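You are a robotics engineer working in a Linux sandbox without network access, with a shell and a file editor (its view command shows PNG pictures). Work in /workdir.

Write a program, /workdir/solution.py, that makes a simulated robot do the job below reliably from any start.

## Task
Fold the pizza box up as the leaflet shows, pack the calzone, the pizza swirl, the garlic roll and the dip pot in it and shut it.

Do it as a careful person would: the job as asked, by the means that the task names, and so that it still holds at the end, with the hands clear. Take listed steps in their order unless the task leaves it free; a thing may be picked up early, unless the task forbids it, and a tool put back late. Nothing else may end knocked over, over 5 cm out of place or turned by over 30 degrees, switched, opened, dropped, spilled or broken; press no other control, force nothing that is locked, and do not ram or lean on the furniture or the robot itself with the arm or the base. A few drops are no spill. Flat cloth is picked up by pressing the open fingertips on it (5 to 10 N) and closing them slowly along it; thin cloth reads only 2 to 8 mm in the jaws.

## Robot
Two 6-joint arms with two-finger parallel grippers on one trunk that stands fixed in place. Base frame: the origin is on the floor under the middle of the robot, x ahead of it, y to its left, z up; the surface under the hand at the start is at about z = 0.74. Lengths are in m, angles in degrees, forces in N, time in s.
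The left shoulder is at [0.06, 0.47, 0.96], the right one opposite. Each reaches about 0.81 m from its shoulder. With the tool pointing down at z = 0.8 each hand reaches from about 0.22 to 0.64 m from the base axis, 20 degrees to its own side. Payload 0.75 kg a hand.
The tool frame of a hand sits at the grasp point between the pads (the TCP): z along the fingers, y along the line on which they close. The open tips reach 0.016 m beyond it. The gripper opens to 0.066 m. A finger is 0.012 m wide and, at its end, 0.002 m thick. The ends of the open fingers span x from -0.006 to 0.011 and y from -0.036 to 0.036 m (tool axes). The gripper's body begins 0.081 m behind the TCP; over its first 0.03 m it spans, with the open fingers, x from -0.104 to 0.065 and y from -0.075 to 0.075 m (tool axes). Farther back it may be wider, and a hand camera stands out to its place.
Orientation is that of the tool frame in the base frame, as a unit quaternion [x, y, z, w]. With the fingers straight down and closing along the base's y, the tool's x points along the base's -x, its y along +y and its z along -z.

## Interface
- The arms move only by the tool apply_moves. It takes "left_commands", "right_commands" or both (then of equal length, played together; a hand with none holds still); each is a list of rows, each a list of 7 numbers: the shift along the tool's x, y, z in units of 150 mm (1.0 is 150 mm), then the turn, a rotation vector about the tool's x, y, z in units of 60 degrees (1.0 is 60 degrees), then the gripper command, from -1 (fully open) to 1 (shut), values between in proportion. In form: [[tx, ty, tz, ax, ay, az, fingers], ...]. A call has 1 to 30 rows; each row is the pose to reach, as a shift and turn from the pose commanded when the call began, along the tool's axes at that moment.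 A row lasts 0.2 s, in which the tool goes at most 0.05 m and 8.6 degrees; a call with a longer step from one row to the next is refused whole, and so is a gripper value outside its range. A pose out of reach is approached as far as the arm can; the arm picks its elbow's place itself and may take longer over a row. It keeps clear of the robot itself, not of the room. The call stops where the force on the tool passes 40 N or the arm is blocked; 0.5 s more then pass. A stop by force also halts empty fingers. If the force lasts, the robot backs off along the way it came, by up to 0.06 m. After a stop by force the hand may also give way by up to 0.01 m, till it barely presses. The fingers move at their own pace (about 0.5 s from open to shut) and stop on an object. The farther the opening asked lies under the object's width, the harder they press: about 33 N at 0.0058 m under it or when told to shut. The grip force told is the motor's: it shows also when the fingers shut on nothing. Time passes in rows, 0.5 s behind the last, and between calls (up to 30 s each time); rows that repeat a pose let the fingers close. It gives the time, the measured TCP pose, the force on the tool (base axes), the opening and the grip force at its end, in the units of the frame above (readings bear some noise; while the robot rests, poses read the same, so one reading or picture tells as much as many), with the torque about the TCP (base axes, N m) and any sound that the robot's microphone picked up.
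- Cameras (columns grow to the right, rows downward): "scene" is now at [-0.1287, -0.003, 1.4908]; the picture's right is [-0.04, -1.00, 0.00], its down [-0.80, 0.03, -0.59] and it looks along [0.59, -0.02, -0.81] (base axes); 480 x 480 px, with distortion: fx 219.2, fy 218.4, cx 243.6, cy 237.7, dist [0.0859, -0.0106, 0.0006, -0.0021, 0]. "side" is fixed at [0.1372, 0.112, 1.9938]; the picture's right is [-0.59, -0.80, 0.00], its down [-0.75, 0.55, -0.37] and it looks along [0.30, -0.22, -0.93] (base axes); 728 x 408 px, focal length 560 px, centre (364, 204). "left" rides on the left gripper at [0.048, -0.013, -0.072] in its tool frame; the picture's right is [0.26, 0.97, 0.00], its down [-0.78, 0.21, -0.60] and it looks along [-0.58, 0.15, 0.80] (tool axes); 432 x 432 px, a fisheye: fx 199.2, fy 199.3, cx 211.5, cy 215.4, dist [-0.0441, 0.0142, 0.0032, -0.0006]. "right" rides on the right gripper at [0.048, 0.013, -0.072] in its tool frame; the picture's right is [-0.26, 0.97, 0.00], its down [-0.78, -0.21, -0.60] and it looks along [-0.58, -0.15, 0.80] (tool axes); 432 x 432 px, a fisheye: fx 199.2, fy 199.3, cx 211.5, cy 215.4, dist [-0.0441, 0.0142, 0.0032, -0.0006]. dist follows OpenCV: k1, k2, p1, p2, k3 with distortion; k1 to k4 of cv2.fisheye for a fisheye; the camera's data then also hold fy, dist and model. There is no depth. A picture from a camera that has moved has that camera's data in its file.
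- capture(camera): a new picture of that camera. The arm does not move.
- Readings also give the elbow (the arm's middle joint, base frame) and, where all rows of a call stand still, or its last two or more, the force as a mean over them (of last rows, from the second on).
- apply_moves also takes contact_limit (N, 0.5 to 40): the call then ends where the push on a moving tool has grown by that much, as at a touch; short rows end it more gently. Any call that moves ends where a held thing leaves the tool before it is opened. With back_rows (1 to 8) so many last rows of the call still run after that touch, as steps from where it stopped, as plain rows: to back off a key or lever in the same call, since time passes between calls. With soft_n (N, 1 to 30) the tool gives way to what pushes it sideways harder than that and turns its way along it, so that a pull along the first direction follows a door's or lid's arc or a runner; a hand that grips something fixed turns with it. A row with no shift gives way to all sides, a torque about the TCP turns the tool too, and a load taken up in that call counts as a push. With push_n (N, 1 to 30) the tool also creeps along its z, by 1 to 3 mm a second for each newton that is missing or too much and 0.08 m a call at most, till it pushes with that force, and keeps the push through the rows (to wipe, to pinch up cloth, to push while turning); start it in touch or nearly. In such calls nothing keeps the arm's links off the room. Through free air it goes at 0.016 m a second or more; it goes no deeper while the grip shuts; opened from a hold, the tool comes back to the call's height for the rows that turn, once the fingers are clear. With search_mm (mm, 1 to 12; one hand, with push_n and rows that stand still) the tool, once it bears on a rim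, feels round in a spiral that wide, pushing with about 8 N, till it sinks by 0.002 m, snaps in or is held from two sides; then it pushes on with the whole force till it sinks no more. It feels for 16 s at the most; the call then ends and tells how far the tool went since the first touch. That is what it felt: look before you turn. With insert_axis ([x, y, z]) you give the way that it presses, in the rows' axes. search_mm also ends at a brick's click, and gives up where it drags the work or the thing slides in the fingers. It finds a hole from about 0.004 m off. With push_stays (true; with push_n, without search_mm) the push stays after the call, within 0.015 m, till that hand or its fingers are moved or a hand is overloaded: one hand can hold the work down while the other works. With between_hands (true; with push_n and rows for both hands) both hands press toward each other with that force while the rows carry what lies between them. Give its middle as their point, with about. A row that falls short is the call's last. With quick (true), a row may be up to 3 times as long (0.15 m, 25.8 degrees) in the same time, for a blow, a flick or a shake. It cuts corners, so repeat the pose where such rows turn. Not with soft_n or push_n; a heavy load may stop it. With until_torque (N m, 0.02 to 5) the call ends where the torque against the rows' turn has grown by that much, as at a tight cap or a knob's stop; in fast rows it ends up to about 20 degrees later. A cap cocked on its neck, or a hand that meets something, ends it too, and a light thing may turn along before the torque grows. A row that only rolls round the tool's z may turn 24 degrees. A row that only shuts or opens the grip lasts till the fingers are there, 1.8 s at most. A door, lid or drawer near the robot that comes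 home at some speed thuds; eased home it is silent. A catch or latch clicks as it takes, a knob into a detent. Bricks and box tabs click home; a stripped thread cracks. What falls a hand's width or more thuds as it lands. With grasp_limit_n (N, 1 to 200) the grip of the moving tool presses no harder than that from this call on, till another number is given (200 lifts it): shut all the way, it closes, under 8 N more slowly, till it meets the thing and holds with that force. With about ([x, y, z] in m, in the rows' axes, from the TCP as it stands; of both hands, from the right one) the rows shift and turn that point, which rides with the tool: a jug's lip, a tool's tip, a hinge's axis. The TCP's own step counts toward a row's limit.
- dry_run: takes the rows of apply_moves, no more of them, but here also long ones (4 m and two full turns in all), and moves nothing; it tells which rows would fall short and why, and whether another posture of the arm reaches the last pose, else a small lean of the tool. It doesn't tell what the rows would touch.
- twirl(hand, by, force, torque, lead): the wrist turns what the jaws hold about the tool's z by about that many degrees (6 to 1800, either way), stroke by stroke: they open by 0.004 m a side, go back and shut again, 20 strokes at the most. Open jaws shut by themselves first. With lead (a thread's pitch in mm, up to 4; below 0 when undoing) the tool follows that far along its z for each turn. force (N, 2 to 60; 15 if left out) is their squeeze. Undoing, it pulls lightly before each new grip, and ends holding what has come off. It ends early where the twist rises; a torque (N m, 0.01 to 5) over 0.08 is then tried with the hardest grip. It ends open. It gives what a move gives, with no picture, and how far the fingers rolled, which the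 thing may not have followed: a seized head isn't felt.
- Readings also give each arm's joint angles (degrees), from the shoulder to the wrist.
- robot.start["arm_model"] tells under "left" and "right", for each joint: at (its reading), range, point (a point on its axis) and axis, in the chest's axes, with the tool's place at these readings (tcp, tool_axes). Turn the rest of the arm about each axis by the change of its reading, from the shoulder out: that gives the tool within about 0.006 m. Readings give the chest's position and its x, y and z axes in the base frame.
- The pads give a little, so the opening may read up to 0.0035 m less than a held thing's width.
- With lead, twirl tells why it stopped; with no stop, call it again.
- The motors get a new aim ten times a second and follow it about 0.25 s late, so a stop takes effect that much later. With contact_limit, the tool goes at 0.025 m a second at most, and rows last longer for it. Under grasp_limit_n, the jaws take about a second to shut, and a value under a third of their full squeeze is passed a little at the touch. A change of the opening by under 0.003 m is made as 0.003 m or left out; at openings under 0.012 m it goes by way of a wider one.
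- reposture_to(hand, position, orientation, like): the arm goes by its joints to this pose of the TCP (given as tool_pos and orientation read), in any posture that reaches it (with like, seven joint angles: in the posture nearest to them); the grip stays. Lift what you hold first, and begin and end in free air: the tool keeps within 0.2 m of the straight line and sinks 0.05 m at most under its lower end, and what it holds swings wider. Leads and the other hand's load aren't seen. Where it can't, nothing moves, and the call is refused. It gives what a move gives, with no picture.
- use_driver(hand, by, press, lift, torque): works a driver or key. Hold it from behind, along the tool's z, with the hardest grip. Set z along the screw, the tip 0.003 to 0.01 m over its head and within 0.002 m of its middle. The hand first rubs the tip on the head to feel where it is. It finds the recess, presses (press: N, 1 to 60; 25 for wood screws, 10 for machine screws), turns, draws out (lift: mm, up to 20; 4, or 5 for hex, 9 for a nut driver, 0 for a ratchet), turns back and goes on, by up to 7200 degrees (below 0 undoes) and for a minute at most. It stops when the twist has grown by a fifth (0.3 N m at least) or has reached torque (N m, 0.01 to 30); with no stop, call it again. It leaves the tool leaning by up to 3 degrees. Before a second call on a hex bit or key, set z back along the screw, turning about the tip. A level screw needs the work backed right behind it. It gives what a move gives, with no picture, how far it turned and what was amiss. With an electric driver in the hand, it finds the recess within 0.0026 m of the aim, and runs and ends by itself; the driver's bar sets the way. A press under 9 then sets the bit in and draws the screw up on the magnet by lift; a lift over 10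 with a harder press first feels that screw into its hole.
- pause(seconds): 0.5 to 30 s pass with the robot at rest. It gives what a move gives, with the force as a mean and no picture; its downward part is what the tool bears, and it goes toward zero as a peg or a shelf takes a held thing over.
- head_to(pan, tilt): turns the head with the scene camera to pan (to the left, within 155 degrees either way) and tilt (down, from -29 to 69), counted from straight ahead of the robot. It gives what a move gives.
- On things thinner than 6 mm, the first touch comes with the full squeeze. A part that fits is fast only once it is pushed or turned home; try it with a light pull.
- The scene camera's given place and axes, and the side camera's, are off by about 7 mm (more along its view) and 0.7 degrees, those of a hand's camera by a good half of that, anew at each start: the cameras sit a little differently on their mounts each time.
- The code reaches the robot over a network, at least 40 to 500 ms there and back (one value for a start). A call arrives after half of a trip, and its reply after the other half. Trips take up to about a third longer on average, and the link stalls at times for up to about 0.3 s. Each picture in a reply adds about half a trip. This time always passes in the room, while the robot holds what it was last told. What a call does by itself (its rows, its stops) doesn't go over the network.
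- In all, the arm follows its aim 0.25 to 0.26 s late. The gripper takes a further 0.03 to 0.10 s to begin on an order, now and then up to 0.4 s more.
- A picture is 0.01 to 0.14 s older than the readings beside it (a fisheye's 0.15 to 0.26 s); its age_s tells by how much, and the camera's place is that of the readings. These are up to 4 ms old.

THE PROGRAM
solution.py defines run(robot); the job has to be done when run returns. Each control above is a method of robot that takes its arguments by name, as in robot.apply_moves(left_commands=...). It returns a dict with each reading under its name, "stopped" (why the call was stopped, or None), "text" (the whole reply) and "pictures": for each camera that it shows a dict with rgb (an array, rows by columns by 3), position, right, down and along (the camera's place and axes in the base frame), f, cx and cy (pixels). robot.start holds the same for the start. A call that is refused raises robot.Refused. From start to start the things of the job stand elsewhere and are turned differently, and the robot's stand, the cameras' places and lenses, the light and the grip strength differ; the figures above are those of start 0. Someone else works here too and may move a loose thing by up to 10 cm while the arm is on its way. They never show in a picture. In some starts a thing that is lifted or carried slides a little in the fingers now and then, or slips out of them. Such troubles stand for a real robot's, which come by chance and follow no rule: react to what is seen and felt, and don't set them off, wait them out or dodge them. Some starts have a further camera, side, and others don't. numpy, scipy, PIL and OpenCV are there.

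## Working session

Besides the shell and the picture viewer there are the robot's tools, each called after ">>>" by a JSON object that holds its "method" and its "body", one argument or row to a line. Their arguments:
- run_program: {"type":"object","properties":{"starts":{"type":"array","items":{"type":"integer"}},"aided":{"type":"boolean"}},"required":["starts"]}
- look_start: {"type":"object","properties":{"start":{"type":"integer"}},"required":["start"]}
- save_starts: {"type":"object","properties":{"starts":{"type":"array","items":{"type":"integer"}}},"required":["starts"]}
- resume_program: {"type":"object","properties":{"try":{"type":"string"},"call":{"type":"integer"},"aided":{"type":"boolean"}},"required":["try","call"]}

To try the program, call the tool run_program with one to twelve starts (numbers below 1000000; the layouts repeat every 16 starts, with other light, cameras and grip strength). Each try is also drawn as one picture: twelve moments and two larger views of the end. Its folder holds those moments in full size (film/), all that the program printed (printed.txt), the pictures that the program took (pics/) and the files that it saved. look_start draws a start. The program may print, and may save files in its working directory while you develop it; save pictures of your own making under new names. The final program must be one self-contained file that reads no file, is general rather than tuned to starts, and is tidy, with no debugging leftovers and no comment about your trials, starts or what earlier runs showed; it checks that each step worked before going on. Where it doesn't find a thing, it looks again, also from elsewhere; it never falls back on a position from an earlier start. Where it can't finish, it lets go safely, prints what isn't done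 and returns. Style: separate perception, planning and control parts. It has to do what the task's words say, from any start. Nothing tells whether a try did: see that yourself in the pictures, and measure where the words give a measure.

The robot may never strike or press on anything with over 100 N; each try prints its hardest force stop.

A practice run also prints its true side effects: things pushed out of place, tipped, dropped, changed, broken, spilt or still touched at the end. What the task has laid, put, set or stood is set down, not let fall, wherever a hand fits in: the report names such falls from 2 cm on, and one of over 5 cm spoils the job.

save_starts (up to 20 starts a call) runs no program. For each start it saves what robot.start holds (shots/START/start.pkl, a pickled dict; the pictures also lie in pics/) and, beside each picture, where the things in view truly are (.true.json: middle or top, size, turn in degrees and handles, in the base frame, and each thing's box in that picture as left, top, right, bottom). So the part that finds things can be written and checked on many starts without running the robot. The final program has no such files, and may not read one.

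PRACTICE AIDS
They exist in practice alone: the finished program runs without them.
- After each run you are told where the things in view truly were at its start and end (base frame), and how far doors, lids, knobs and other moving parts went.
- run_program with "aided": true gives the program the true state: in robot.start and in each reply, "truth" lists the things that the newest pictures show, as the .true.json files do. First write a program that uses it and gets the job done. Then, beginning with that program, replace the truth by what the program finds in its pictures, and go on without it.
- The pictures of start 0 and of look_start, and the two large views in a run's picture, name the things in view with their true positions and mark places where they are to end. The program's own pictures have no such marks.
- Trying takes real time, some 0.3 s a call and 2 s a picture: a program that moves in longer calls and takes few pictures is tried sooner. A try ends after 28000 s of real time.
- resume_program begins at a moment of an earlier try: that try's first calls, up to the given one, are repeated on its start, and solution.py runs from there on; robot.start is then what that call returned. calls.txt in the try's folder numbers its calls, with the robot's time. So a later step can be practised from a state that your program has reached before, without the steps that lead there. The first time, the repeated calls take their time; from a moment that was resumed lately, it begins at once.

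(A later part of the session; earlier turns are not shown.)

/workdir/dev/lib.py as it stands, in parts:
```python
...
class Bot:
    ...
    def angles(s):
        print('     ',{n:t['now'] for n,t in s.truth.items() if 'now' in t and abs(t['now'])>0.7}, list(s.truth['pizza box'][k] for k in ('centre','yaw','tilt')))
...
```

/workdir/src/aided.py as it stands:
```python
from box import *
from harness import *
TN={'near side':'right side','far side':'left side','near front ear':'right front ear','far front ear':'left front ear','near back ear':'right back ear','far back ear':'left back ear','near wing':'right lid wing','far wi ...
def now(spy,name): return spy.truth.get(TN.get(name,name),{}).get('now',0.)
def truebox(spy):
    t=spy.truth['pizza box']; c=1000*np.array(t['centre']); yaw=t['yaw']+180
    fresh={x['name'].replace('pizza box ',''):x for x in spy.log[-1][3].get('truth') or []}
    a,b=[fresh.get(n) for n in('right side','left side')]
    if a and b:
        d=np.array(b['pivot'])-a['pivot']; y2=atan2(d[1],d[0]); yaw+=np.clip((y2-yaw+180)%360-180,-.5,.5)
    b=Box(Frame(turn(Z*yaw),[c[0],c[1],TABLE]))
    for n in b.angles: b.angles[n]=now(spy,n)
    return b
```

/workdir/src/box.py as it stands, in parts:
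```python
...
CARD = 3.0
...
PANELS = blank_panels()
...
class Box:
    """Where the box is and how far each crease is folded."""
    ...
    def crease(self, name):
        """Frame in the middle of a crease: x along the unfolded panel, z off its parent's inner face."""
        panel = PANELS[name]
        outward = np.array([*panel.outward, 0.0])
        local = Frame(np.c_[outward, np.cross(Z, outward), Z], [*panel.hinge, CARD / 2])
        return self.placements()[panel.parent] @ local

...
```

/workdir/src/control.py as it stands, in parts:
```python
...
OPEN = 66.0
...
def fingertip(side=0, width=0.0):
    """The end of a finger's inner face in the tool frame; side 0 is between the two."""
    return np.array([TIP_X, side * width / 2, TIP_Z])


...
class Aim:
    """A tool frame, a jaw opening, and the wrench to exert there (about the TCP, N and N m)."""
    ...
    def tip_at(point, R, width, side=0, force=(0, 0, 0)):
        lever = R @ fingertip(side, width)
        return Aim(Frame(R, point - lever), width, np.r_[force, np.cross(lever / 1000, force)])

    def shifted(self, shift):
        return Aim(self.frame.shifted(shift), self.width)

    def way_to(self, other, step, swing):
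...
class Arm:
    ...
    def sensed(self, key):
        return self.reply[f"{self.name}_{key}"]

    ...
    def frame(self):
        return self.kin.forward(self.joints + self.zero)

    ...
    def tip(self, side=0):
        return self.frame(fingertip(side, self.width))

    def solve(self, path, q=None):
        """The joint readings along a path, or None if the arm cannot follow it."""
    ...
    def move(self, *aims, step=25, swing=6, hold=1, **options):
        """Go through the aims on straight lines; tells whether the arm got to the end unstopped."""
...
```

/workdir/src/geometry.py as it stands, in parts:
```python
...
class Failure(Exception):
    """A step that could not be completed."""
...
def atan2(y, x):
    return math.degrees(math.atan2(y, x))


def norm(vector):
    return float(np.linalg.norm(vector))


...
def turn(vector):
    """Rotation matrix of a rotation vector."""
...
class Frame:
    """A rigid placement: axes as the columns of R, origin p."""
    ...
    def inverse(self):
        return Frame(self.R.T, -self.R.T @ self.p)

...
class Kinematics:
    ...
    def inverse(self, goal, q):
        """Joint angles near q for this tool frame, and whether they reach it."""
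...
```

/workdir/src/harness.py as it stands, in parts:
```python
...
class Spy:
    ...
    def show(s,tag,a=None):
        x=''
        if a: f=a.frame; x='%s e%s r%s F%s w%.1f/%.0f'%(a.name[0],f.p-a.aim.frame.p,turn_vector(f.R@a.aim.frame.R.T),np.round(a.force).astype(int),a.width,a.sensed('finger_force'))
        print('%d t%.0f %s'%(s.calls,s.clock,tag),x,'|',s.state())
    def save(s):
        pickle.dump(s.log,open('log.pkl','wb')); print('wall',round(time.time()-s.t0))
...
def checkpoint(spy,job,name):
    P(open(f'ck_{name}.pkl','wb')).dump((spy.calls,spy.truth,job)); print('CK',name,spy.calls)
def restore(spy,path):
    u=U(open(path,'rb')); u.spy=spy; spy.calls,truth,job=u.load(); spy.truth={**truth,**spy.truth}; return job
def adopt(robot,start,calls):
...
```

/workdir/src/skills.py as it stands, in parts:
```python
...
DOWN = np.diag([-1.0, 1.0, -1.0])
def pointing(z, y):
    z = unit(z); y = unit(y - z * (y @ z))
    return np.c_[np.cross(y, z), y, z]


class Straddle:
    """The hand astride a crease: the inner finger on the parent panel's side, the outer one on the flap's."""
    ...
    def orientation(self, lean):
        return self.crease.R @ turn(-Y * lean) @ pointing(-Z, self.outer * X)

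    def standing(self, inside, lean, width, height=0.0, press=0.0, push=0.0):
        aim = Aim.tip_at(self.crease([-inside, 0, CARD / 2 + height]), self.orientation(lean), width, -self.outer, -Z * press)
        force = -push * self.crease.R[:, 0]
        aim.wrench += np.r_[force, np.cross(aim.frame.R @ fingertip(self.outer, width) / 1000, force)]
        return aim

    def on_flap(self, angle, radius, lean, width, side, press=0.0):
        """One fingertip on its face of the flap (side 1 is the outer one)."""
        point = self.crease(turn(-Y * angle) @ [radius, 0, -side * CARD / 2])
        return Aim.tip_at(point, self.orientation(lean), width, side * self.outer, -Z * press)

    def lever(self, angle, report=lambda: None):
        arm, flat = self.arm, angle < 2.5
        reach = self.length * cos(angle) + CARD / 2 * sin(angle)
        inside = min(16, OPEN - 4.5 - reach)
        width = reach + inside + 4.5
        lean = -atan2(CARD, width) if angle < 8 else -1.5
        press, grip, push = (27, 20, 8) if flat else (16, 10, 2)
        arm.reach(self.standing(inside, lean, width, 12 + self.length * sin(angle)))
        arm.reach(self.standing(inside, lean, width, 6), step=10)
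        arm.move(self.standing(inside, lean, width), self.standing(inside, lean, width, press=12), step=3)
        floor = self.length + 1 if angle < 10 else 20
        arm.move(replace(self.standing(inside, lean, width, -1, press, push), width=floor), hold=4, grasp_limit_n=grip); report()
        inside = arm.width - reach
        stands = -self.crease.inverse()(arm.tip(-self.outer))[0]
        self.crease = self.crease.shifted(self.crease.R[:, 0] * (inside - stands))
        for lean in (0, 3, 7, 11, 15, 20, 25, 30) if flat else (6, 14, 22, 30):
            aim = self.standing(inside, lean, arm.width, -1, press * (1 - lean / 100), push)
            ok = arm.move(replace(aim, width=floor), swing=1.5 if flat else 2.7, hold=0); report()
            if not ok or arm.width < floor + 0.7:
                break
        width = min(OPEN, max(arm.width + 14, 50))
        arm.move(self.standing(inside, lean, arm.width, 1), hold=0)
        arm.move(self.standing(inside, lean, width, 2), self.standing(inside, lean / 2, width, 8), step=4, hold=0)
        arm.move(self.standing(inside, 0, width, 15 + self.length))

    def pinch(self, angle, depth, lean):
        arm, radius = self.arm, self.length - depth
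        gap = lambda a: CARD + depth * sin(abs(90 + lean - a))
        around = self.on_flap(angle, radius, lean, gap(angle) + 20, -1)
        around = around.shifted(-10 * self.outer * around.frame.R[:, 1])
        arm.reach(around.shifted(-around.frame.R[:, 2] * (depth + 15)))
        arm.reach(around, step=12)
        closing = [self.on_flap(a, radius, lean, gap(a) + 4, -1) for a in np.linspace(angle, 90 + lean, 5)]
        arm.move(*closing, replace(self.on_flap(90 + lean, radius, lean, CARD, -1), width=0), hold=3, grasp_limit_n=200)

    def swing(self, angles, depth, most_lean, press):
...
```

```bash
cd /workdir; python3 - <<'EOF'
s=open('src/skills.py').read()
a=s.index("    def standing("); b=s.index("    def on_flap(")
s=s[:a]+'''    def standing(self, inside, lean, width, height=0.0, press=0.0, push=0.0, share=0.0):
        point = self.crease([-inside, 0, CARD / 2 + height])
        aim = Aim.tip_at(point, self.orientation(lean), width, -self.outer, -Z * press * (1 - share))
        force = -push * self.crease.R[:, 0] - Z * press * share
        aim.wrench += np.r_[force, np.cross(aim.frame.R @ fingertip(self.outer, width) / 1000, force)]
        return aim

'''+s[b:]
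a=s.index("    def lever("); b=s.index("    def pinch(")
s=s[:a]+'''    def lever(self, angle, report=lambda: None):
        arm, flat = self.arm, angle < 3
        reach = self.length * cos(angle) + CARD / 2 * sin(angle)
        inside = min(16, OPEN - 4 - reach)
        width = reach + inside + 4
        lean = -atan2(CARD, width) if angle < 8 else -1.5
        press, grip, push, share = (22, 13, 4, 0.3) if flat else (18, 10, 2, 0)
        arm.reach(self.standing(inside, lean, width, 12 + self.length * sin(angle)))
        arm.reach(self.standing(inside, lean, width, 6), step=10)
        arm.move(self.standing(inside, lean, width), self.standing(inside, lean, width, -1, press, 0, share), step=3, hold=3)
        if flat:
            press *= np.clip(28 / max(arm.force[2], 1), 0.9, 1.6)
        floor = self.length + 1 if angle < 10 else 20
        clamp = self.standing(inside, lean, width, -1, press, push, share)
        arm.move(replace(clamp, width=floor), hold=5, grasp_limit_n=grip); report()
        inside = arm.width - reach
        stands = -self.crease.inverse()(arm.tip(-self.outer))[0]
        self.crease = self.crease.shifted(self.crease.R[:, 0] * (inside - stands))
        for lean in np.arange(0, 30.1, 2.5 if angle < 8 else 6):
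            if arm.force[2] > 29:
                press -= 2.5
            aim = self.standing(inside, lean, arm.width, -1, press, push)
            ok = arm.move(replace(aim, width=floor), swing=1.3 if angle < 8 else 2, hold=0); report()
            if not ok or arm.width < floor + 0.7:
                break
        width = min(OPEN, max(arm.width + 14, 50))
        arm.move(self.standing(inside, lean, arm.width, 1), hold=0)
        arm.move(self.standing(inside, lean, width, 2), self.standing(inside, lean / 2, width, 8), step=4, hold=0)
        arm.move(self.standing(inside, 0, width, 15 + self.length))

'''+s[b:]
open('src/skills.py','w').write(s)
EOF
cat > solution.py <<'EOF'
import sys; sys.path.insert(0,'/workdir/src')
from skills import *
from aided import *
def levers(spy,arm,name,outer,goal=45):
    for k in range(5):
        b=truebox(spy); ang=b.angles[name]
        if ang>goal: return
        s=Straddle(arm,b.crease(name),PANELS[name].length,outer); out=[]
        s.lever(ang,lambda: out.append('%.0f:%.1f/%.0f/%.0f'%(now(spy,name),arm.width,arm.sensed('finger_force'),arm.force[2])))
        print('   ',' '.join(out)); spy.show('lever '+name)
    raise Failure('lever')
def over(spy,arm,name,outer,goal,depth=20,most=55):
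    b=truebox(spy); s=Straddle(arm,b.crease(name),PANELS[name].length,outer)
    s.pinch(b.angles[name],depth,-12); spy.show('pinched',arm)
    last=78
    for a in (100,120,135,145,goal):
        s.swing(np.linspace(last,a,4)[1:],depth,most,4+(a-78)/8); spy.show('over %d'%a,arm); last=a
    s.swing(np.linspace(last,86,10)[1:],depth,most,2)
    arm.move(replace(arm.aim,width=24),hold=2); arm.move(arm.aim.shifted(Z*40)); spy.show('left',arm)
def run(robot):
    spy,Lf,R=adopt(robot,9,108)
    R.reach(R.aim.shifted(Z*20))
    levers(spy,R,'far side',-1); levers(spy,R,'near side',1)
    checkpoint(spy,(Lf,R),'a')
    over(spy,R,'far side',-1,155)
    over(spy,R,'near side',1,160)
    checkpoint(spy,(Lf,R),'b')
    spy.save()
EOF
```

```text
(no output)
```

>>> {"method": "resume_program", "body": {
  "try": "023_start9",
  "call": 108,
  "aided": true
}}

```text
start 9: the program crashed; ended at 314 s after 97 calls; force stops 1, the hardest at 45 N; side effects: none; picture: runs/024_start9/film.png
truly, at the start (base frame, m): pizza box middle [0.403, -0.21, 0.741], turned 172.0 degrees; calzone middle [0.349, 0.12, 0.762], turned -84.0 degrees; pizza box inside top [0.403, -0.211, 0.743], turned 172.0 degrees; pizza swirl middle [0.429, 0.12, 0.76], turned -50.0 degrees; garlic roll middle [0.509, 0.121, 0.762], turned -90.0 degrees; dip pot middle [0.587, 0.122, 0.762], turned -80.0 degrees; cooling board middle [0.469, 0.121, 0.745], turned -90.0 degrees; folded class t-shirt middle [0.426, 0.323, 0.791], turned -90.0 degrees; pizza box right front ear middle [0.307, -0.072, 0.741], turned to -0.0 degrees (shut 90.0, open 0.0); folded class t-shirt middle [0.428, 0.33, 0.771], turned -89.0 degrees; pizza box right side middle [0.289, -0.193, 0.741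], turned to 0.0 degrees (shut 90.0, open 0.0); pizza box inner wall middle [0.429, -0.036, 0.741], turned to 0.0 degrees (shut 90.0, open 0.0); folded class t-shirt middle [0.416, 0.324, 0.75], turned -91.0 degrees; pizza box wall top middle [0.425, -0.063, 0.741], turned to -0.0 degrees (shut 90.0, open 0.0); pizza box front wall middle [0.421, -0.09, 0.741], turned to -0.0 degrees (shut 90.0, open 0.0); pizza box right back ear middle [0.272, -0.312, 0.741], turned to 0.0 degrees (shut 90.0, open 0.0)
truly, at the end (base frame, m): pizza box middle [0.356, -0.153, 0.741], turned 160.0 degrees; calzone middle [0.349, 0.12, 0.762], turned -84.0 degrees; pizza box inside top [0.355, -0.155, 0.743], turned 160.0 degrees; pizza swirl middle [0.429, 0.12, 0.76], turned -50.0 degrees; garlic roll middle [0.509, 0.121, 0.762], turned -90.0 degrees; dip pot middle [0.587, 0.122, 0.762], turned -80.0 degrees; pizza box left side middle [0.462, -0.192, 0.753], turned to 29.0 degrees (shut 90.0, open 0.0); pizza box left back ear middle [0.421, -0.305, 0.753], turned to 0.2 degrees (shut 90.0, open 0.0); pizza box left front ear middle [0.503, -0.076, 0.753], turned to 0.1 degrees (shut 90.0, open 0.0); pizza box back wall middle [0.315, -0.267, 0.741], turned to 0.0 degrees (shut 90.0, open 0.0); pizza box front wall middle [0.397, -0.04, 0.742], turned to 0.1 degrees (shut 90.0, open 0.0); pizza box wall top middle [0.406, -0.014, 0.742], turned to -0.1 degrees (shut 90.0, open 0.0); pizza box inner wall middle [0.415, 0.011, 0.742], turned to -0.0 degrees (shut 90.0, open 0.0); pizza box right side middle [0.247, -0.114, 0.743], turned to 4.7 degrees (shut 90.0, open 0.0); pizza box left lid wing middle [0.374, -0.415, 0.743], turned to 5.8 degrees (shut 90.0, open 0.0); pizza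 box right back ear middle [0.206, -0.227, 0.744], turned to 0.2 degrees (shut 90.0, open 0.0)
truly, parts that move: pizza box right front ear turns from 90 (shut) to 0 (open) degrees: -0 at the start, -0 to 0.4 on the way, 0.1 at the end; pizza box right side turns from 90 (shut) to 0 (open) degrees: 0 at the start, 0 to 20.7 on the way, 4.7 at the end; pizza box inner wall turns from 90 (shut) to 0 (open) degrees: 0 at the start, 0 to 0 on the way, -0 at the end; pizza box wall top turns from 90 (shut) to 0 (open) degrees: -0 at the start, -0.1 to -0 on the way, -0.1 at the end; pizza box front wall turns from 90 (shut) to 0 (open) degrees: -0 at the start, -0 to 0.2 on the way, 0.1 at the end; pizza box right back ear turns from 90 (shut) to 0 (open) degrees: 0 at the start, 0 to 0.2 on the way, 0.2 at the end; pizza box left side turns from 90 (shut) to 0 (open) degrees: 0 at the start, 0 to 60 on the way, 29 at the end; pizza box left front ear turns from 90 (shut) to 0 (open) degrees: -0 at the start, -0 to 0.2 on the way, 0.1 at the end
    0:58.8/11/25 3:58.5/11/17 6:58.5/11/18 9:58.1/10/18 11:58.1/12/17 14:57.8/11/16 17:57.5/12/16 2:47.9/0/20
132 t210 lever far side  | fW=6 FL=5 nW=10 fS=2 nS=5 box 410 -183 741 yaw -13 tilt 0
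    2:58.1/11/27 5:58.1/11/22 8:57.8/12/21 10:57.5/12/20 13:57.5/11/19 16:57.5/12/21 18:57.1/11/21 21:56.8/11/22 24:56.8/11/23 26:56.4/11/24 29:56.1/10/22 32:55.8/11/23 34:54.4/11/23 37:53.7/11/22
156 t244 lever far side  | fW=6 FL=5 nW=10 fS=15 nS=5 box 404 -175 741 yaw -17 tilt 0
    15:57.5/9/18 17:57.5/8/12 24:56.8/8/11 31:55.8/8/11 38:52.4/7/10 41:45.9/7/12 45:43.5/8/13
173 t268 lever far side  | fW=6 FL=5 nW=10 fS=20 nS=5 box 390 -171 741 yaw -18 tilt 0
    20:60.9/8/21 23:60.2/9/12 32:58.8/8/12 39:53.4/6/12 43:46.2/6/12 46:41.1/8/11 52:41.1/9/14
188 t290 lever far side  | fW=6 FL=5 nW=10 fS=25 nS=5 box 371 -161 741 yaw -19 tilt 0
    25:55.8/8/19 28:55.4/8/11 36:53.0/6/10 40:42.2/4/8 46:39.1/8/12 51:39.1/8/13 57:38.8/9/15
205 t314 lever far side  | fW=6 FL=5 nW=10 fS=29 nS=5 box 356 -153 741 yaw -20 tilt 0
Traceback (most recent call last):
  File "solution.py", line 23, in run
    levers(spy,R,'far side',-1); levers(spy,R,'near side',1)
    ~~~~~~^^^^^^^^^^^^^^^^^^^^^
  File "solution.py", line 11, in levers
    raise Failure('lever')
geometry.Failure: lever
```

```bash
cd /workdir; python3 - <<'EOF'
s=open('src/skills.py').read()
a=s.index("    def lever("); b=s.index("    def pinch(")
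s=s[:a]+'''    def lever(self, angle, report=lambda: None):
        arm, low = self.arm, angle < 8
        reach = self.length * cos(angle) + CARD / 2 * sin(angle)
        inside = min(18, OPEN - 4 - reach)
        width = reach + inside + 4
        lean = -atan2(CARD, width) if low else -1.5
        press, push, share = 22, 4, 0.3 if angle < 3 else 0
        grip = 13 if angle < 3 else 11
        arm.reach(self.standing(inside, lean, width, 12 + self.length * sin(angle)))
        arm.reach(self.standing(inside, lean, width, 6), step=10)
        arm.move(self.standing(inside, lean, width), self.standing(inside, lean, width, -1, press, 0, share), step=3, hold=3)
        press *= np.clip(29 / max(arm.force[2], 1), 0.9, 1.6)
        floor = self.length + 1 if low else 20
        clamp = self.standing(inside, lean, width, -1, press, push, share)
        arm.move(replace(clamp, width=floor), hold=5, grasp_limit_n=grip); report()
        for lean in np.arange(0, 32.6, 2.5 if low else 4):
            press += 2 if arm.force[2] < 19 else -2.5 if arm.force[2] > 29 else 0
            inside += 0.6 * (-self.crease.inverse()(arm.tip(-self.outer))[0] - inside)
            aim = self.standing(inside, lean, arm.width, -1, press, push)
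            ok = arm.move(replace(aim, width=floor), swing=1.3 if low else 2, hold=0); report()
            if not ok or arm.width < floor + 0.7:
                break
        width = min(OPEN, max(arm.width + 14, 50))
        arm.move(self.standing(inside, lean, arm.width, 1), hold=0)
        arm.move(self.standing(inside, lean, width, 2), self.standing(inside, lean / 2, width, 8), step=4, hold=0)
        arm.move(self.standing(inside, 0, width, 15 + self.length))

'''+s[b:]
open('src/skills.py','w').write(s)
EOF
```

```text
(no output)
```

>>> {"method": "resume_program", "body": {
  "try": "023_start9",
  "call": 108,
  "aided": true
}}

```text
start 9: the program crashed; ended at 413 s after 162 calls; force stops 3, the hardest at 40 N; side effects: none; picture: runs/025_start9/film.png
truly, at the start (base frame, m): pizza box middle [0.403, -0.21, 0.741], turned 172.0 degrees; calzone middle [0.349, 0.12, 0.762], turned -84.0 degrees; pizza box inside top [0.403, -0.211, 0.743], turned 172.0 degrees; pizza swirl middle [0.429, 0.12, 0.76], turned -50.0 degrees; garlic roll middle [0.509, 0.121, 0.762], turned -90.0 degrees; dip pot middle [0.587, 0.122, 0.762], turned -80.0 degrees; cooling board middle [0.469, 0.121, 0.745], turned -90.0 degrees; folded class t-shirt middle [0.426, 0.323, 0.791], turned -90.0 degrees; pizza box right front ear middle [0.307, -0.072, 0.741], turned to -0.0 degrees (shut 90.0, open 0.0); folded class t-shirt middle [0.428, 0.33, 0.771], turned -89.0 degrees; pizza box right side middle [0.289, -0.193, 0.741], turned to 0.0 degrees (shut 90.0, open 0.0); pizza box inner wall middle [0.429, -0.036, 0.741], turned to 0.0 degrees (shut 90.0, open 0.0); folded class t-shirt middle [0.416, 0.324, 0.75], turned -91.0 degrees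; pizza box wall top middle [0.425, -0.063, 0.741], turned to -0.0 degrees (shut 90.0, open 0.0); pizza box front wall middle [0.421, -0.09, 0.741], turned to -0.0 degrees (shut 90.0, open 0.0); pizza box right back ear middle [0.272, -0.312, 0.741], turned to 0.0 degrees (shut 90.0, open 0.0)
truly, at the end (base frame, m): pizza box middle [0.506, -0.145, 0.742], turned 175.0 degrees; calzone middle [0.348, 0.124, 0.762], turned -84.0 degrees; pizza box inside top [0.506, -0.147, 0.743], turned 175.0 degrees; pizza swirl middle [0.428, 0.124, 0.76], turned -50.0 degrees; garlic roll middle [0.508, 0.123, 0.762], turned -90.0 degrees; dip pot middle [0.586, 0.123, 0.762], turned -80.0 degrees; pizza box right side middle [0.398, -0.136, 0.759], turned to 46.8 degrees (shut 90.0, open 0.0); pizza box right back ear middle [0.389, -0.256, 0.759], turned to 0.1 degrees (shut 90.0, open 0.0); pizza box right front ear middle [0.409, -0.014, 0.759], turned to 0.1 degrees (shut 90.0, open 0.0); pizza box front wall middle [0.516, -0.025, 0.742], turned to 0.0 degrees (shut 90.0, open 0.0); pizza box back wall middle [0.496, -0.265, 0.742], turned to -0.0 degrees (shut 90.0, open 0.0); pizza box wall top middle [0.518, 0.003, 0.742], turned to -0.1 degrees (shut 90.0, open 0.0); pizza box inner wall middle [0.52, 0.029, 0.742], turned to -0.0 degrees (shut 90.0, open 0.0); pizza box left side middle [0.613, -0.154, 0.76], turned to 48.2 degrees (shut 90.0, open 0.0); pizza box right lid wing middle [0.381, -0.375, 0.745], turned to 10.2 degrees (shut 90.0, open 0.0); pizza box left back ear middle [0.603, -0.274, 0.759], turned to 0.1 degrees (shut 90.0, open 0.0)
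truly, parts that move: pizza box right front ear turns from 90 (shut) to 0 (open) degrees: -0 at the start, -0 to 0.2 on the way, 0.1 at the end; pizza box right side turns from 90 (shut) to 0 (open) degrees: 0 at the start, 0 to 93 on the way, 46.8 at the end; pizza box inner wall turns from 90 (shut) to 0 (open) degrees: 0 at the start, 0 to 0 on the way, -0 at the end; pizza box wall top turns from 90 (shut) to 0 (open) degrees: -0 at the start, -0.1 to -0 on the way, -0.1 at the end; pizza box front wall turns from 90 (shut) to 0 (open) degrees: -0 at the start, -0 to 0.4 on the way, 0 at the end; pizza box right back ear turns from 90 (shut) to 0 (open) degrees: 0 at the start, 0 to 0.2 on the way, 0.1 at the end; pizza box left lid wing turns from 90 (shut) to 0 (open) degrees: 5.8 at the start, 5.8 to 5.8 on the way, 5.8 at the end; pizza box lid turns from 90 (shut) to 0 (open) degrees: 0 at the start, 0 to 0 on the way, 0 at the end
 FL=5 nW=10 fS=16 nS=5 box 394 -176 741 yaw -17 tilt 0
    16:57.5/9/28 19:56.8/9/20 23:56.4/9/20 27:56.1/8/20 32:55.4/9/19 36:54.7/9/20 41:54.1/9/20 46:53.0/9/20 50:52.0/9/22 55:50.7/9/21
159 t250 lever far side  | fW=6 FL=5 nW=10 fS=26 nS=5 box 378 -158 741 yaw -23 tilt 0
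STOP 175 stopped in row 1 (right hand): the held thing left the tool; the commanded pose is now the measured one
    27:55.8/9/28 29:55.1/9/18 35:53.4/9/20 42:51.7/9/20 48:50.0/9/19 54:47.9/8/21 68:41.8/4/20 100:19.0/0/20
177 t276 lever far side  | fW=6 FL=5 nW=10 fS=50 nS=5 box 364 -150 741 yaw -23 tilt 0
STOP 196 stopped in row 2 (right hand): the force on the tool passed its limit at 40 N (the readings are from after the
    5:61.5/9/27 8:61.2/9/18 10:61.2/9/20 13:60.9/9/27 15:60.9/9/27 18:60.5/9/29 20:60.5/9/29 23:60.2/9/29 25:59.8/9/28 27:59.5/9/29 30:59.2/9/30 11:55.8/0/-1
199 t310 lever near side  | fW=6 FL=5 nW=10 fS=49 nS=11 box 394 -149 742 yaw -15 tilt 0
STOP 216 stopped in row 2 (right hand): the force on the tool passed its limit at 40 N (the readings are from after the
    11:62.2/9/27 13:61.9/9/25 18:61.5/9/26 22:61.2/9/26 26:60.9/9/28 31:60.2/9/26 35:59.5/9/28 39:58.8/8/30 43:58.1/9/29 20:54.1/0/-0
219 t339 lever near side  | fW=6 FL=5 nW=10 fS=49 nS=20 box 424 -146 741 yaw -10 tilt 0
STOP 234 stopped in row 2 (right hand): the force on the tool passed its limit at 40 N (the readings are from after the
    20:59.8/9/25 22:59.5/9/25 27:58.5/10/25 32:57.8/8/26 36:57.1/9/24 41:56.4/9/25 46:55.8/9/28 50:54.7/9/30 48:51.7/2/0
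237 t365 lever near side  | fW=6 FL=5 nW=10 fS=48 nS=24 box 450 -141 741 yaw -6 tilt 0
    24:60.2/9/24 26:59.5/8/25 32:58.5/9/26 37:57.8/9/29 42:56.8/9/27 46:55.8/9/27 51:54.7/8/29 56:53.4/9/32 60:51.7/9/30 66:50.0/9/32
256 t394 lever near side  | fW=6 FL=5 nW=10 fS=48 nS=33 box 479 -144 741 yaw -5 tilt 0
    42:51.0/6/23 54:43.5/4/22 74:30.6/3/21 89:20.7/2/25 93:20.4/1/27
270 t413 lever near side  | fW=6 FL=5 nW=10 fS=48 nS=47 box 506 -145 742 yaw -5 tilt 0
Traceback (most recent call last):
  File "solution.py", line 23, in run
    levers(spy,R,'far side',-1); levers(spy,R,'near side',1)
                                 ~~~~~~^^^^^^^^^^^^^^^^^^^^^
  File "solution.py", line 11, in levers
    raise Failure('lever')
geometry.Failure: lever
```

```bash
cd /workdir; python3 - <<'EOF'
s=open('src/skills.py').read()
s=s.replace('''            press += 2 if arm.force[2] < 19 else -2.5 if arm.force[2] > 29 else 0
            inside += 0.6 * (-self.crease.inverse()(arm.tip(-self.outer))[0] - inside)
''','''            press += -2.5 if norm(arm.force) > 30 else 2 if arm.force[2] < 18 else 0
''')
s=s.replace('''grasp_limit_n=grip); report()
''','''grasp_limit_n=grip); report()
        inside = min(inside, -self.crease.inverse()(arm.tip(-self.outer))[0])
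''')
s=s.replace("press *= np.clip(29 / max","press *= np.clip(28 / max")
open('src/skills.py','w').write(s)
EOF
cat > solution.py <<'EOF'
import sys; sys.path.insert(0,'/workdir/src')
from skills import *
from aided import *
def levers(spy,arm,name,outer,goal=44):
    for k in range(6):
        b=truebox(spy); ang=b.angles[name]
        if ang>goal: return
        s=Straddle(arm,b.crease(name),PANELS[name].length,outer); out=[]
        s.lever(ang,lambda: out.append('%.0f:%.0f/%.0f/%.0f'%(now(spy,name),arm.width,arm.sensed('finger_force'),norm(arm.force))))
        print('   ',' '.join(out)); spy.show('lever '+name)
    raise Failure('lever')
def over(spy,arm,name,outer,goal,place,depth=20,most=55):
    b=truebox(spy); s=Straddle(arm,b.crease(name),PANELS[name].length,outer)
    s.pinch(b.angles[name],depth,-12); spy.show('pinched',arm)
    s.crease=Box(place,b.angles).crease(name)
    s.swing([85],depth,most,0); spy.show('placed',arm)
    last=85
    for a in (105,120,135,145,goal):
        s.swing(np.linspace(last,a,4)[1:],depth,most,4+(a-78)/8); spy.show('over %d'%a,arm); last=a
    s.swing(np.linspace(last,86,10)[1:],depth,most,2)
    arm.move(replace(arm.aim,width=24),hold=2); arm.move(arm.aim.shifted(Z*40)); spy.show('left',arm)
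def run(robot):
    spy,Lf,R=adopt(robot,9,177)
    place=Frame(turn(Z*0),[385,-190,TABLE])
    over(spy,R,'far side',-1,155,place)
    checkpoint(spy,(Lf,R),'a')
    levers(spy,R,'near side',1)
    checkpoint(spy,(Lf,R),'b')
    over(spy,R,'near side',1,160,Frame(turn(Z*0),[370,-190,TABLE]))
    checkpoint(spy,(Lf,R),'c')
    spy.save()
EOF
```

```text
(no output)
```

>>> {"method": "resume_program", "body": {
  "try": "025_start9",
  "call": 177,
  "aided": true
}}

```text
start 9: the program ran to its end; ended at 414 s after 93 calls; force stops 1, the hardest at 41 N; side effects: none; picture: runs/026_start9/film.png
truly, at the start (base frame, m): pizza box middle [0.403, -0.21, 0.741], turned 172.0 degrees; calzone middle [0.349, 0.12, 0.762], turned -84.0 degrees; pizza box inside top [0.403, -0.211, 0.743], turned 172.0 degrees; pizza swirl middle [0.429, 0.12, 0.76], turned -50.0 degrees; garlic roll middle [0.509, 0.121, 0.762], turned -90.0 degrees; dip pot middle [0.587, 0.122, 0.762], turned -80.0 degrees; cooling board middle [0.469, 0.121, 0.745], turned -90.0 degrees; folded class t-shirt middle [0.426, 0.323, 0.791], turned -90.0 degrees; pizza box right front ear middle [0.307, -0.072, 0.741], turned to -0.0 degrees (shut 90.0, open 0.0); folded class t-shirt middle [0.428, 0.33, 0.771], turned -89.0 degrees; pizza box right side middle [0.289, -0.193, 0.741], turned to 0.0 degrees (shut 90.0, open 0.0); pizza box inner wall middle [0.429, -0.036, 0.741], turned to 0.0 degrees (shut 90.0, open 0.0); folded class t-shirt middle [0.416, 0.324, 0.75], turned -91.0 degrees; pizza box wall top middle [0.425, -0.063, 0.741], turned to -0.0 degrees (shut 90.0, open 0.0); pizza box front wall middle [0.421, -0.09, 0.741], turned to -0.0 degrees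 (shut 90.0, open 0.0); pizza box right back ear middle [0.272, -0.312, 0.741], turned to 0.0 degrees (shut 90.0, open 0.0)
truly, at the end (base frame, m): pizza box middle [0.403, -0.192, 0.741], turned 178.0 degrees; calzone middle [0.348, 0.122, 0.762], turned -84.0 degrees; pizza box inside top [0.403, -0.194, 0.743], turned 178.0 degrees; pizza swirl middle [0.428, 0.122, 0.76], turned -50.0 degrees; garlic roll middle [0.508, 0.123, 0.762], turned -90.0 degrees; dip pot middle [0.586, 0.123, 0.762], turned -80.0 degrees; pizza box right side middle [0.307, -0.189, 0.765], turned to 80.9 degrees (shut 90.0, open 0.0); pizza box right back ear middle [0.301, -0.309, 0.765], turned to -5.2 degrees (shut 90.0, open 0.0); pizza box right front ear middle [0.309, -0.066, 0.765], turned to -5.1 degrees (shut 90.0, open 0.0); pizza box back wall middle [0.399, -0.313, 0.741], turned to -0.0 degrees (shut 90.0, open 0.0); pizza box front wall middle [0.407, -0.071, 0.742], turned to 0.3 degrees (shut 90.0, open 0.0); pizza box left side middle [0.499, -0.195, 0.765], turned to 78.3 degrees (shut 90.0, open 0.0); pizza box wall top middle [0.407, -0.044, 0.742], turned to -0.1 degrees (shut 90.0, open 0.0); pizza box inner wall middle [0.408, -0.017, 0.742], turned to -0.0 degrees (shut 90.0, open 0.0); pizza box left back ear middle [0.496, -0.315, 0.765], turned to -1.1 degrees (shut 90.0, open 0.0); pizza box left front ear middle [0.503, -0.073, 0.765], turned to -1.0 degrees (shut 90.0, open 0.0)
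truly, parts that move: pizza box right front ear turns from 90 (shut) to 0 (open) degrees: -0 at the start, -18.1 to 0.3 on the way, -5.1 at the end; pizza box right side turns from 90 (shut) to 0 (open) degrees: 0 at the start, 0 to 145.2 on the way, 80.9 at the end; pizza box inner wall turns from 90 (shut) to 0 (open) degrees: 0 at the start, 0 to 0 on the way, -0 at the end; pizza box wall top turns from 90 (shut) to 0 (open) degrees: -0 at the start, -0.1 to -0 on the way, -0.1 at the end; pizza box front wall turns from 90 (shut) to 0 (open) degrees: -0 at the start, -0 to 0.7 on the way, 0.3 at the end; pizza box right back ear turns from 90 (shut) to 0 (open) degrees: 0 at the start, -18.3 to 0.2 on the way, -5.2 at the end; pizza box left lid wing turns from 90 (shut) to 0 (open) degrees: 5.8 at the start, 5.8 to 5.8 on the way, 5.8 at the end; pizza box lid turns from 90 (shut) to 0 (open) degrees: 0 at the start, 0 to 0 on the way, -0 at the end
[-1.5 -3.6 -3.6] r[ 1.   1.3 -1.7] F[ 4  1 11] w2.0/30 | fS=134 nS=5 fW=6 box 381 -190 741 yaw -1 tilt 0
192 t297 over 145 r e[ 0.4 -3.4 -1.5] r[ 1.   1.4 -1.9] F[ 4  0 17] w2.0/30 | fS=140 fBE=-6 fFE=-6 nS=5 fW=6 box 381 -190 741 yaw -1 tilt 0
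193 t298 over 155 r e[ 1.9 -3.6  0.4] r[ 1.7  1.2 -2.3] F[ 5  0 18] w8.8/7 | fS=142 fBE=-12 fFE=-12 nS=5 fW=6 box 381 -190 741 yaw -1 tilt 0
196 t306 left r e[-3.3 -1.9 -9.9] r[-0.8  1.2  0.3] F[ 0  0 -6] w23.8/0 | fS=79 fBE=-1 fFE=-1 nS=5 fW=6 box 384 -191 742 yaw 0 tilt 0
CK a 196
    5:62/9/26 9:62/9/30 12:62/9/30 14:61/9/31 17:61/9/29 20:61/9/28 23:60/9/31 26:60/10/31 29:60/9/28 32:60/9/28 35:59/9/29 37:59/8/31 40:58/9/27 44:58/9/31 47:57/9/29
221 t343 lever near side  | fS=79 fBE=-1 fFE=-1 nS=21 fW=6 nW=10 box 390 -187 742 yaw 3 tilt 0
    21:60/9/23 24:59/9/26 30:58/9/28 36:57/9/29 41:56/9/31 46:55/9/33 51:54/9/32 56:53/9/30 62:51/8/31 67:50/9/30
241 t373 lever near side  | fS=79 fBE=-1 fFE=-1 nS=33 fW=6 nW=10 box 404 -186 741 yaw 4 tilt 0
    42:51/6/22 53:45/4/24 70:35/5/23 90:21/2/23 94:20/0/33
254 t391 lever near side  | fS=78 fBE=-1 fFE=-1 nS=47 fW=6 nW=10 box 422 -183 742 yaw 4 tilt 0
CK b 254
261 t401 pinched r e[-1.3 -1.8  0.1] r[-0.2  0.3 -0.2] F[-6 -6  2] w5.1/6 | fS=78 fBE=-1 fFE=-1 nS=63 fW=6 nW=10 box 432 -183 741 yaw 4 tilt 0
262 t402 placed r e[-1.5  0.4  1.2] r[-0.   0.1  0.2] F[ 4  7 -5] w5.4/7 | fS=78 fBE=-1 fFE=-1 nS=69 fW=6 nW=10 box 380 -187 742 yaw 1 tilt 0
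263 t404 over 105 r e[ 5.9 -0.3  2.6] r[ 0.4 -0.9  0.5] F[-3 -3 11] w2.0/30 | fS=78 fBE=-1 fFE=-1 nS=102 fW=6 nW=10 box 378 -188 741 yaw 1 tilt 0
264 t406 over 120 r e[ 7.4 -0.   2.4] r[ 0.3 -1.9  0.6] F[-3 -1 16] w2.0/29 | fS=78 fBE=-1 fFE=-1 nS=118 fW=6 nW=10 box 378 -188 741 yaw 1 tilt 0
265 t407 over 135 r e[ 8.7 -0.1  1.9] r[-0.  -2.7  0.8] F[-2  1 18] w2.0/30 | fS=78 fBE=-1 fFE=-1 nS=134 fW=6 nW=10 box 378 -188 741 yaw 1 tilt 0
266 t409 over 145 r e[7.9 0.1 3.3] r[ 0.  -3.3  1.2] F[-3  1 24] w2.0/30 | fS=78 fBE=-1 fFE=-1 nS=141 fW=6 nBE=-6 nFE=-6 nW=10 box 378 -188 741 yaw 1 tilt 0
267 t411 over 160 r e[ 2.5 -4.3  1.5] r[-1.  -2.1  2.2] F[-12  -6  29] w12.2/12 | fS=78 fBE=-1 fFE=-1 nS=145 fW=6 nBE=-18 nFE=-18 nW=10 box 378 -190 741 yaw 1 tilt 0
STOP 268 stopped in row 2 (right hand): the force on the tool passed its limit at 41 N (the readings are from after the
270 t414 left r e[2.2 1.6 2.6] r[ 0.3 -0.8  0.1] F[10  7 -5] w24.5/0 | fS=78 fBE=-1 fFE=-1 nS=81 fW=6 nBE=-5 nFE=-5 nW=10 box 403 -192 741 yaw -2 tilt 0
CK c 270
wall 77
```

```bash
cd /workdir; cat >> src/skills.py <<'EOF'


def outward(arm, point, tilt, roll=0.0):
    """The tool in the arm's own plane, tilted so that it points away from the shoulder."""
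    away = point - arm.shoulder
    return turn(Z * atan2(away[1], away[0])) @ turn(-Y * tilt) @ DOWN @ turn(Z * roll)


def least_tilt(arm, point, tilts=range(0, 61, 5)):
    """The smallest outward tilt with which the arm reaches the point without stretching out."""
    for tilt in tilts:
        wrist = point - outward(arm, point, tilt)[:, 2] * 216
        if norm(wrist - arm.shoulder) < 555:
            return tilt
    raise Failure(f"the {arm.name} arm cannot reach {np.round(point)}")


def hold_down(arm, point, press=10, tilt=0):
    R = outward(arm, point, max(tilt, least_tilt(arm, point)))
    arm.move(Aim.tip_at(point + Z * 70, R, 0))
    arm.reach(Aim.tip_at(point + Z * 8, R, 0))
    arm.move(Aim.tip_at(point, R, 0), Aim.tip_at(point, R, 0, force=-Z * press), step=3, hold=2)


def lift_off(arm, height=70):
    arm.move(replace(arm.aim.shifted(Z * 3)), arm.aim.shifted(Z * height))


def ear_aim(crease, up, parity, angle, along, height, width, press=0.0):
    """The jaws on both faces of an ear, pointing down its crease. `up` tells which way of the crease's y is up."""
    R = crease.R @ turn(-Y * angle)
    point = crease.p + R @ [along, up * (height - 24.5), 0]
    return Aim.tip_at(point, R @ pointing(-up * Y, parity * Z), width, force=-Z * press)
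EOF
cat > solution.py <<'EOF'
import sys; sys.path.insert(0,'/workdir/src')
from skills import *
from aided import *
def ear(spy,arm,name,goal,wait):
    b=truebox(spy); c=b.crease(name); up=np.sign(c.R[2,1]); a0=b.angles[name]; along=PANELS[name].length-17; best=None
    for par in (1,-1):
        path=arm.aim.way_to(ear_aim(c,up,par,a0,along,80,20),25,6)+[ear_aim(c,up,par,a,along,27,0) for a in np.arange(a0,goal,6)]
        q=arm.solve(path)
        if q is not None:
            m=np.abs(np.array(q)[:,5]).max()
            if best is None or m<best[0]: best=(m,par)
    par=best[1]; E=lambda a,h,w,p=0: ear_aim(c,up,par,a,along,h,w,p)
    arm.move(E(a0,110,20),swing=8); arm.reach(E(a0,56,20)); arm.reach(E(a0,27,20),step=12)
    arm.move(E(a0,27,0),hold=4,grasp_limit_n=200); spy.show('pinched '+name,arm); last=a0
    for g in (90,140,goal):
        arm.move(*[E(a,27,0,2) for a in np.arange(last,g+.1,(g-last)/math.ceil((g-last)/7))[1:]],swing=8); spy.show('at %d'%g,arm); last=g
    if wait: arm.reply=spy.pause(seconds=wait)
    arm.move(*[E(a,27,0) for a in np.linspace(goal,86,12)[1:]],swing=8)
    arm.move(E(86,27,16),hold=2); arm.move(E(86,110,16)); spy.show('left',arm)
def run(robot):
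    spy=Spy(robot); Lf,R=restore(spy,'/workdir/runs/026_start9/ck_c.pkl'); spy.capture(camera='side')
    R.move(R.aim.shifted(Z*50))
    b=truebox(spy); hold_down(Lf,b.frame([50,178,3]),10,25); spy.show('hold',Lf)
    ear(spy,R,'near back ear',160,0)
    ear(spy,R,'far back ear',165,0)
    ear(spy,R,'near front ear',165,5)
    lift_off(Lf,30); b=truebox(spy); hold_down(Lf,b.frame([-50,178,3]),10,25); spy.show('hold',Lf)
    ear(spy,R,'far front ear',170,0)
    lift_off(Lf,100)
    checkpoint(spy,(Lf,R),'a')
    spy.capture(camera='side')
    spy.save()
EOF
```

```text
(no output)
```

>>> {"method": "resume_program", "body": {
  "try": "026_start9",
  "call": 270,
  "aided": true
}}

```text
start 9: the program crashed; ended at 425 s after 7 calls; force stops 1, the hardest at 41 N; side effects: pizza box inner is still touched; picture: runs/027_start9/film.png
truly, at the start (base frame, m): pizza box middle [0.403, -0.21, 0.741], turned 172.0 degrees; calzone middle [0.349, 0.12, 0.762], turned -84.0 degrees; pizza box inside top [0.403, -0.211, 0.743], turned 172.0 degrees; pizza swirl middle [0.429, 0.12, 0.76], turned -50.0 degrees; garlic roll middle [0.509, 0.121, 0.762], turned -90.0 degrees; dip pot middle [0.587, 0.122, 0.762], turned -80.0 degrees; cooling board middle [0.469, 0.121, 0.745], turned -90.0 degrees; folded class t-shirt middle [0.426, 0.323, 0.791], turned -90.0 degrees; pizza box right front ear middle [0.307, -0.072, 0.741], turned to -0.0 degrees (shut 90.0, open 0.0); folded class t-shirt middle [0.428, 0.33, 0.771], turned -89.0 degrees; pizza box right side middle [0.289, -0.193, 0.741], turned to 0.0 degrees (shut 90.0, open 0.0); pizza box inner wall middle [0.429, -0.036, 0.741], turned to 0.0 degrees (shut 90.0, open 0.0); folded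 class t-shirt middle [0.416, 0.324, 0.75], turned -91.0 degrees; pizza box wall top middle [0.425, -0.063, 0.741], turned to -0.0 degrees (shut 90.0, open 0.0); pizza box front wall middle [0.421, -0.09, 0.741], turned to -0.0 degrees (shut 90.0, open 0.0); pizza box right back ear middle [0.272, -0.312, 0.741], turned to 0.0 degrees (shut 90.0, open 0.0)
truly, at the end (base frame, m): pizza box middle [0.405, -0.196, 0.742], turned 178.0 degrees; calzone middle [0.348, 0.122, 0.762], turned -84.0 degrees; pizza box inside top [0.405, -0.198, 0.743], turned 178.0 degrees; pizza swirl middle [0.428, 0.122, 0.76], turned -50.0 degrees; garlic roll middle [0.508, 0.123, 0.762], turned -90.0 degrees; dip pot middle [0.586, 0.123, 0.762], turned -80.0 degrees; pizza box inner wall middle [0.412, -0.021, 0.741], turned to 0.1 degrees (shut 90.0, open 0.0); pizza box wall top middle [0.411, -0.048, 0.741], turned to -0.1 degrees (shut 90.0, open 0.0); pizza box front wall middle [0.41, -0.076, 0.742], turned to -0.0 degrees (shut 90.0, open 0.0); pizza box left front ear middle [0.507, -0.078, 0.765], turned to -1.0 degrees (shut 90.0, open 0.0); pizza box right side middle [0.31, -0.192, 0.765], turned to 80.7 degrees (shut 90.0, open 0.0); cooling board middle [0.468, 0.123, 0.745], turned -90.0 degrees; pizza box right front ear middle [0.312, -0.07, 0.765], turned to -5.1 degrees (shut 90.0, open 0.0); pizza box right back ear middle [0.302, -0.312, 0.765], turned to -5.2 degrees (shut 90.0, open 0.0); pizza box back wall middle [0.4, -0.317, 0.742], turned to 0.0 degrees (shut 90.0, open 0.0); pizza box left side middle [0.501, -0.2, 0.765], turned to 78.3 degrees (shut 90.0, open 0.0)
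truly, parts that move: pizza box right front ear turns from 90 (shut) to 0 (open) degrees: -0 at the start, -18.1 to 0.3 on the way, -5.1 at the end; pizza box right side turns from 90 (shut) to 0 (open) degrees: 0 at the start, 0 to 145.2 on the way, 80.7 at the end; pizza box inner wall turns from 90 (shut) to 0 (open) degrees: 0 at the start, 0 to 0.1 on the way, 0.1 at the end; pizza box wall top turns from 90 (shut) to 0 (open) degrees: -0 at the start, -0.1 to -0 on the way, -0.1 at the end; pizza box front wall turns from 90 (shut) to 0 (open) degrees: -0 at the start, -0 to 0.7 on the way, -0 at the end; pizza box right back ear turns from 90 (shut) to 0 (open) degrees: 0 at the start, -18.3 to 0.2 on the way, -5.2 at the end; pizza box left side turns from 90 (shut) to 0 (open) degrees: 50 at the start, 50 to 142.3 on the way, 78.3 at the end; pizza box left back ear turns from 90 (shut) to 0 (open) degrees: 0.1 at the start, -12.2 to 0.1 on the way, -1.1 at the end
277 t425 hold l e[ 1.  -2.   1.9] r[-0.4  0.3  0.5] F[-3  3 16] w0.0/24 | fS=78 fBE=-1 fFE=-1 nS=81 fW=6 nBE=-5 nFE=-5 nW=10 box 405 -196 742 yaw -2 tilt 0
Traceback (most recent call last):
  File "solution.py", line 24, in run
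    ear(spy,R,'near back ear',160,0)
    ~~~^^^^^^^^^^^^^^^^^^^^^^^^^^^^^
  File "solution.py", line 12, in ear
    par=best[1]; E=lambda a,h,w,p=0: ear_aim(c,up,par,a,along,h,w,p)
        ~~~~^^^
TypeError: 'NoneType' object is not subscriptable
```

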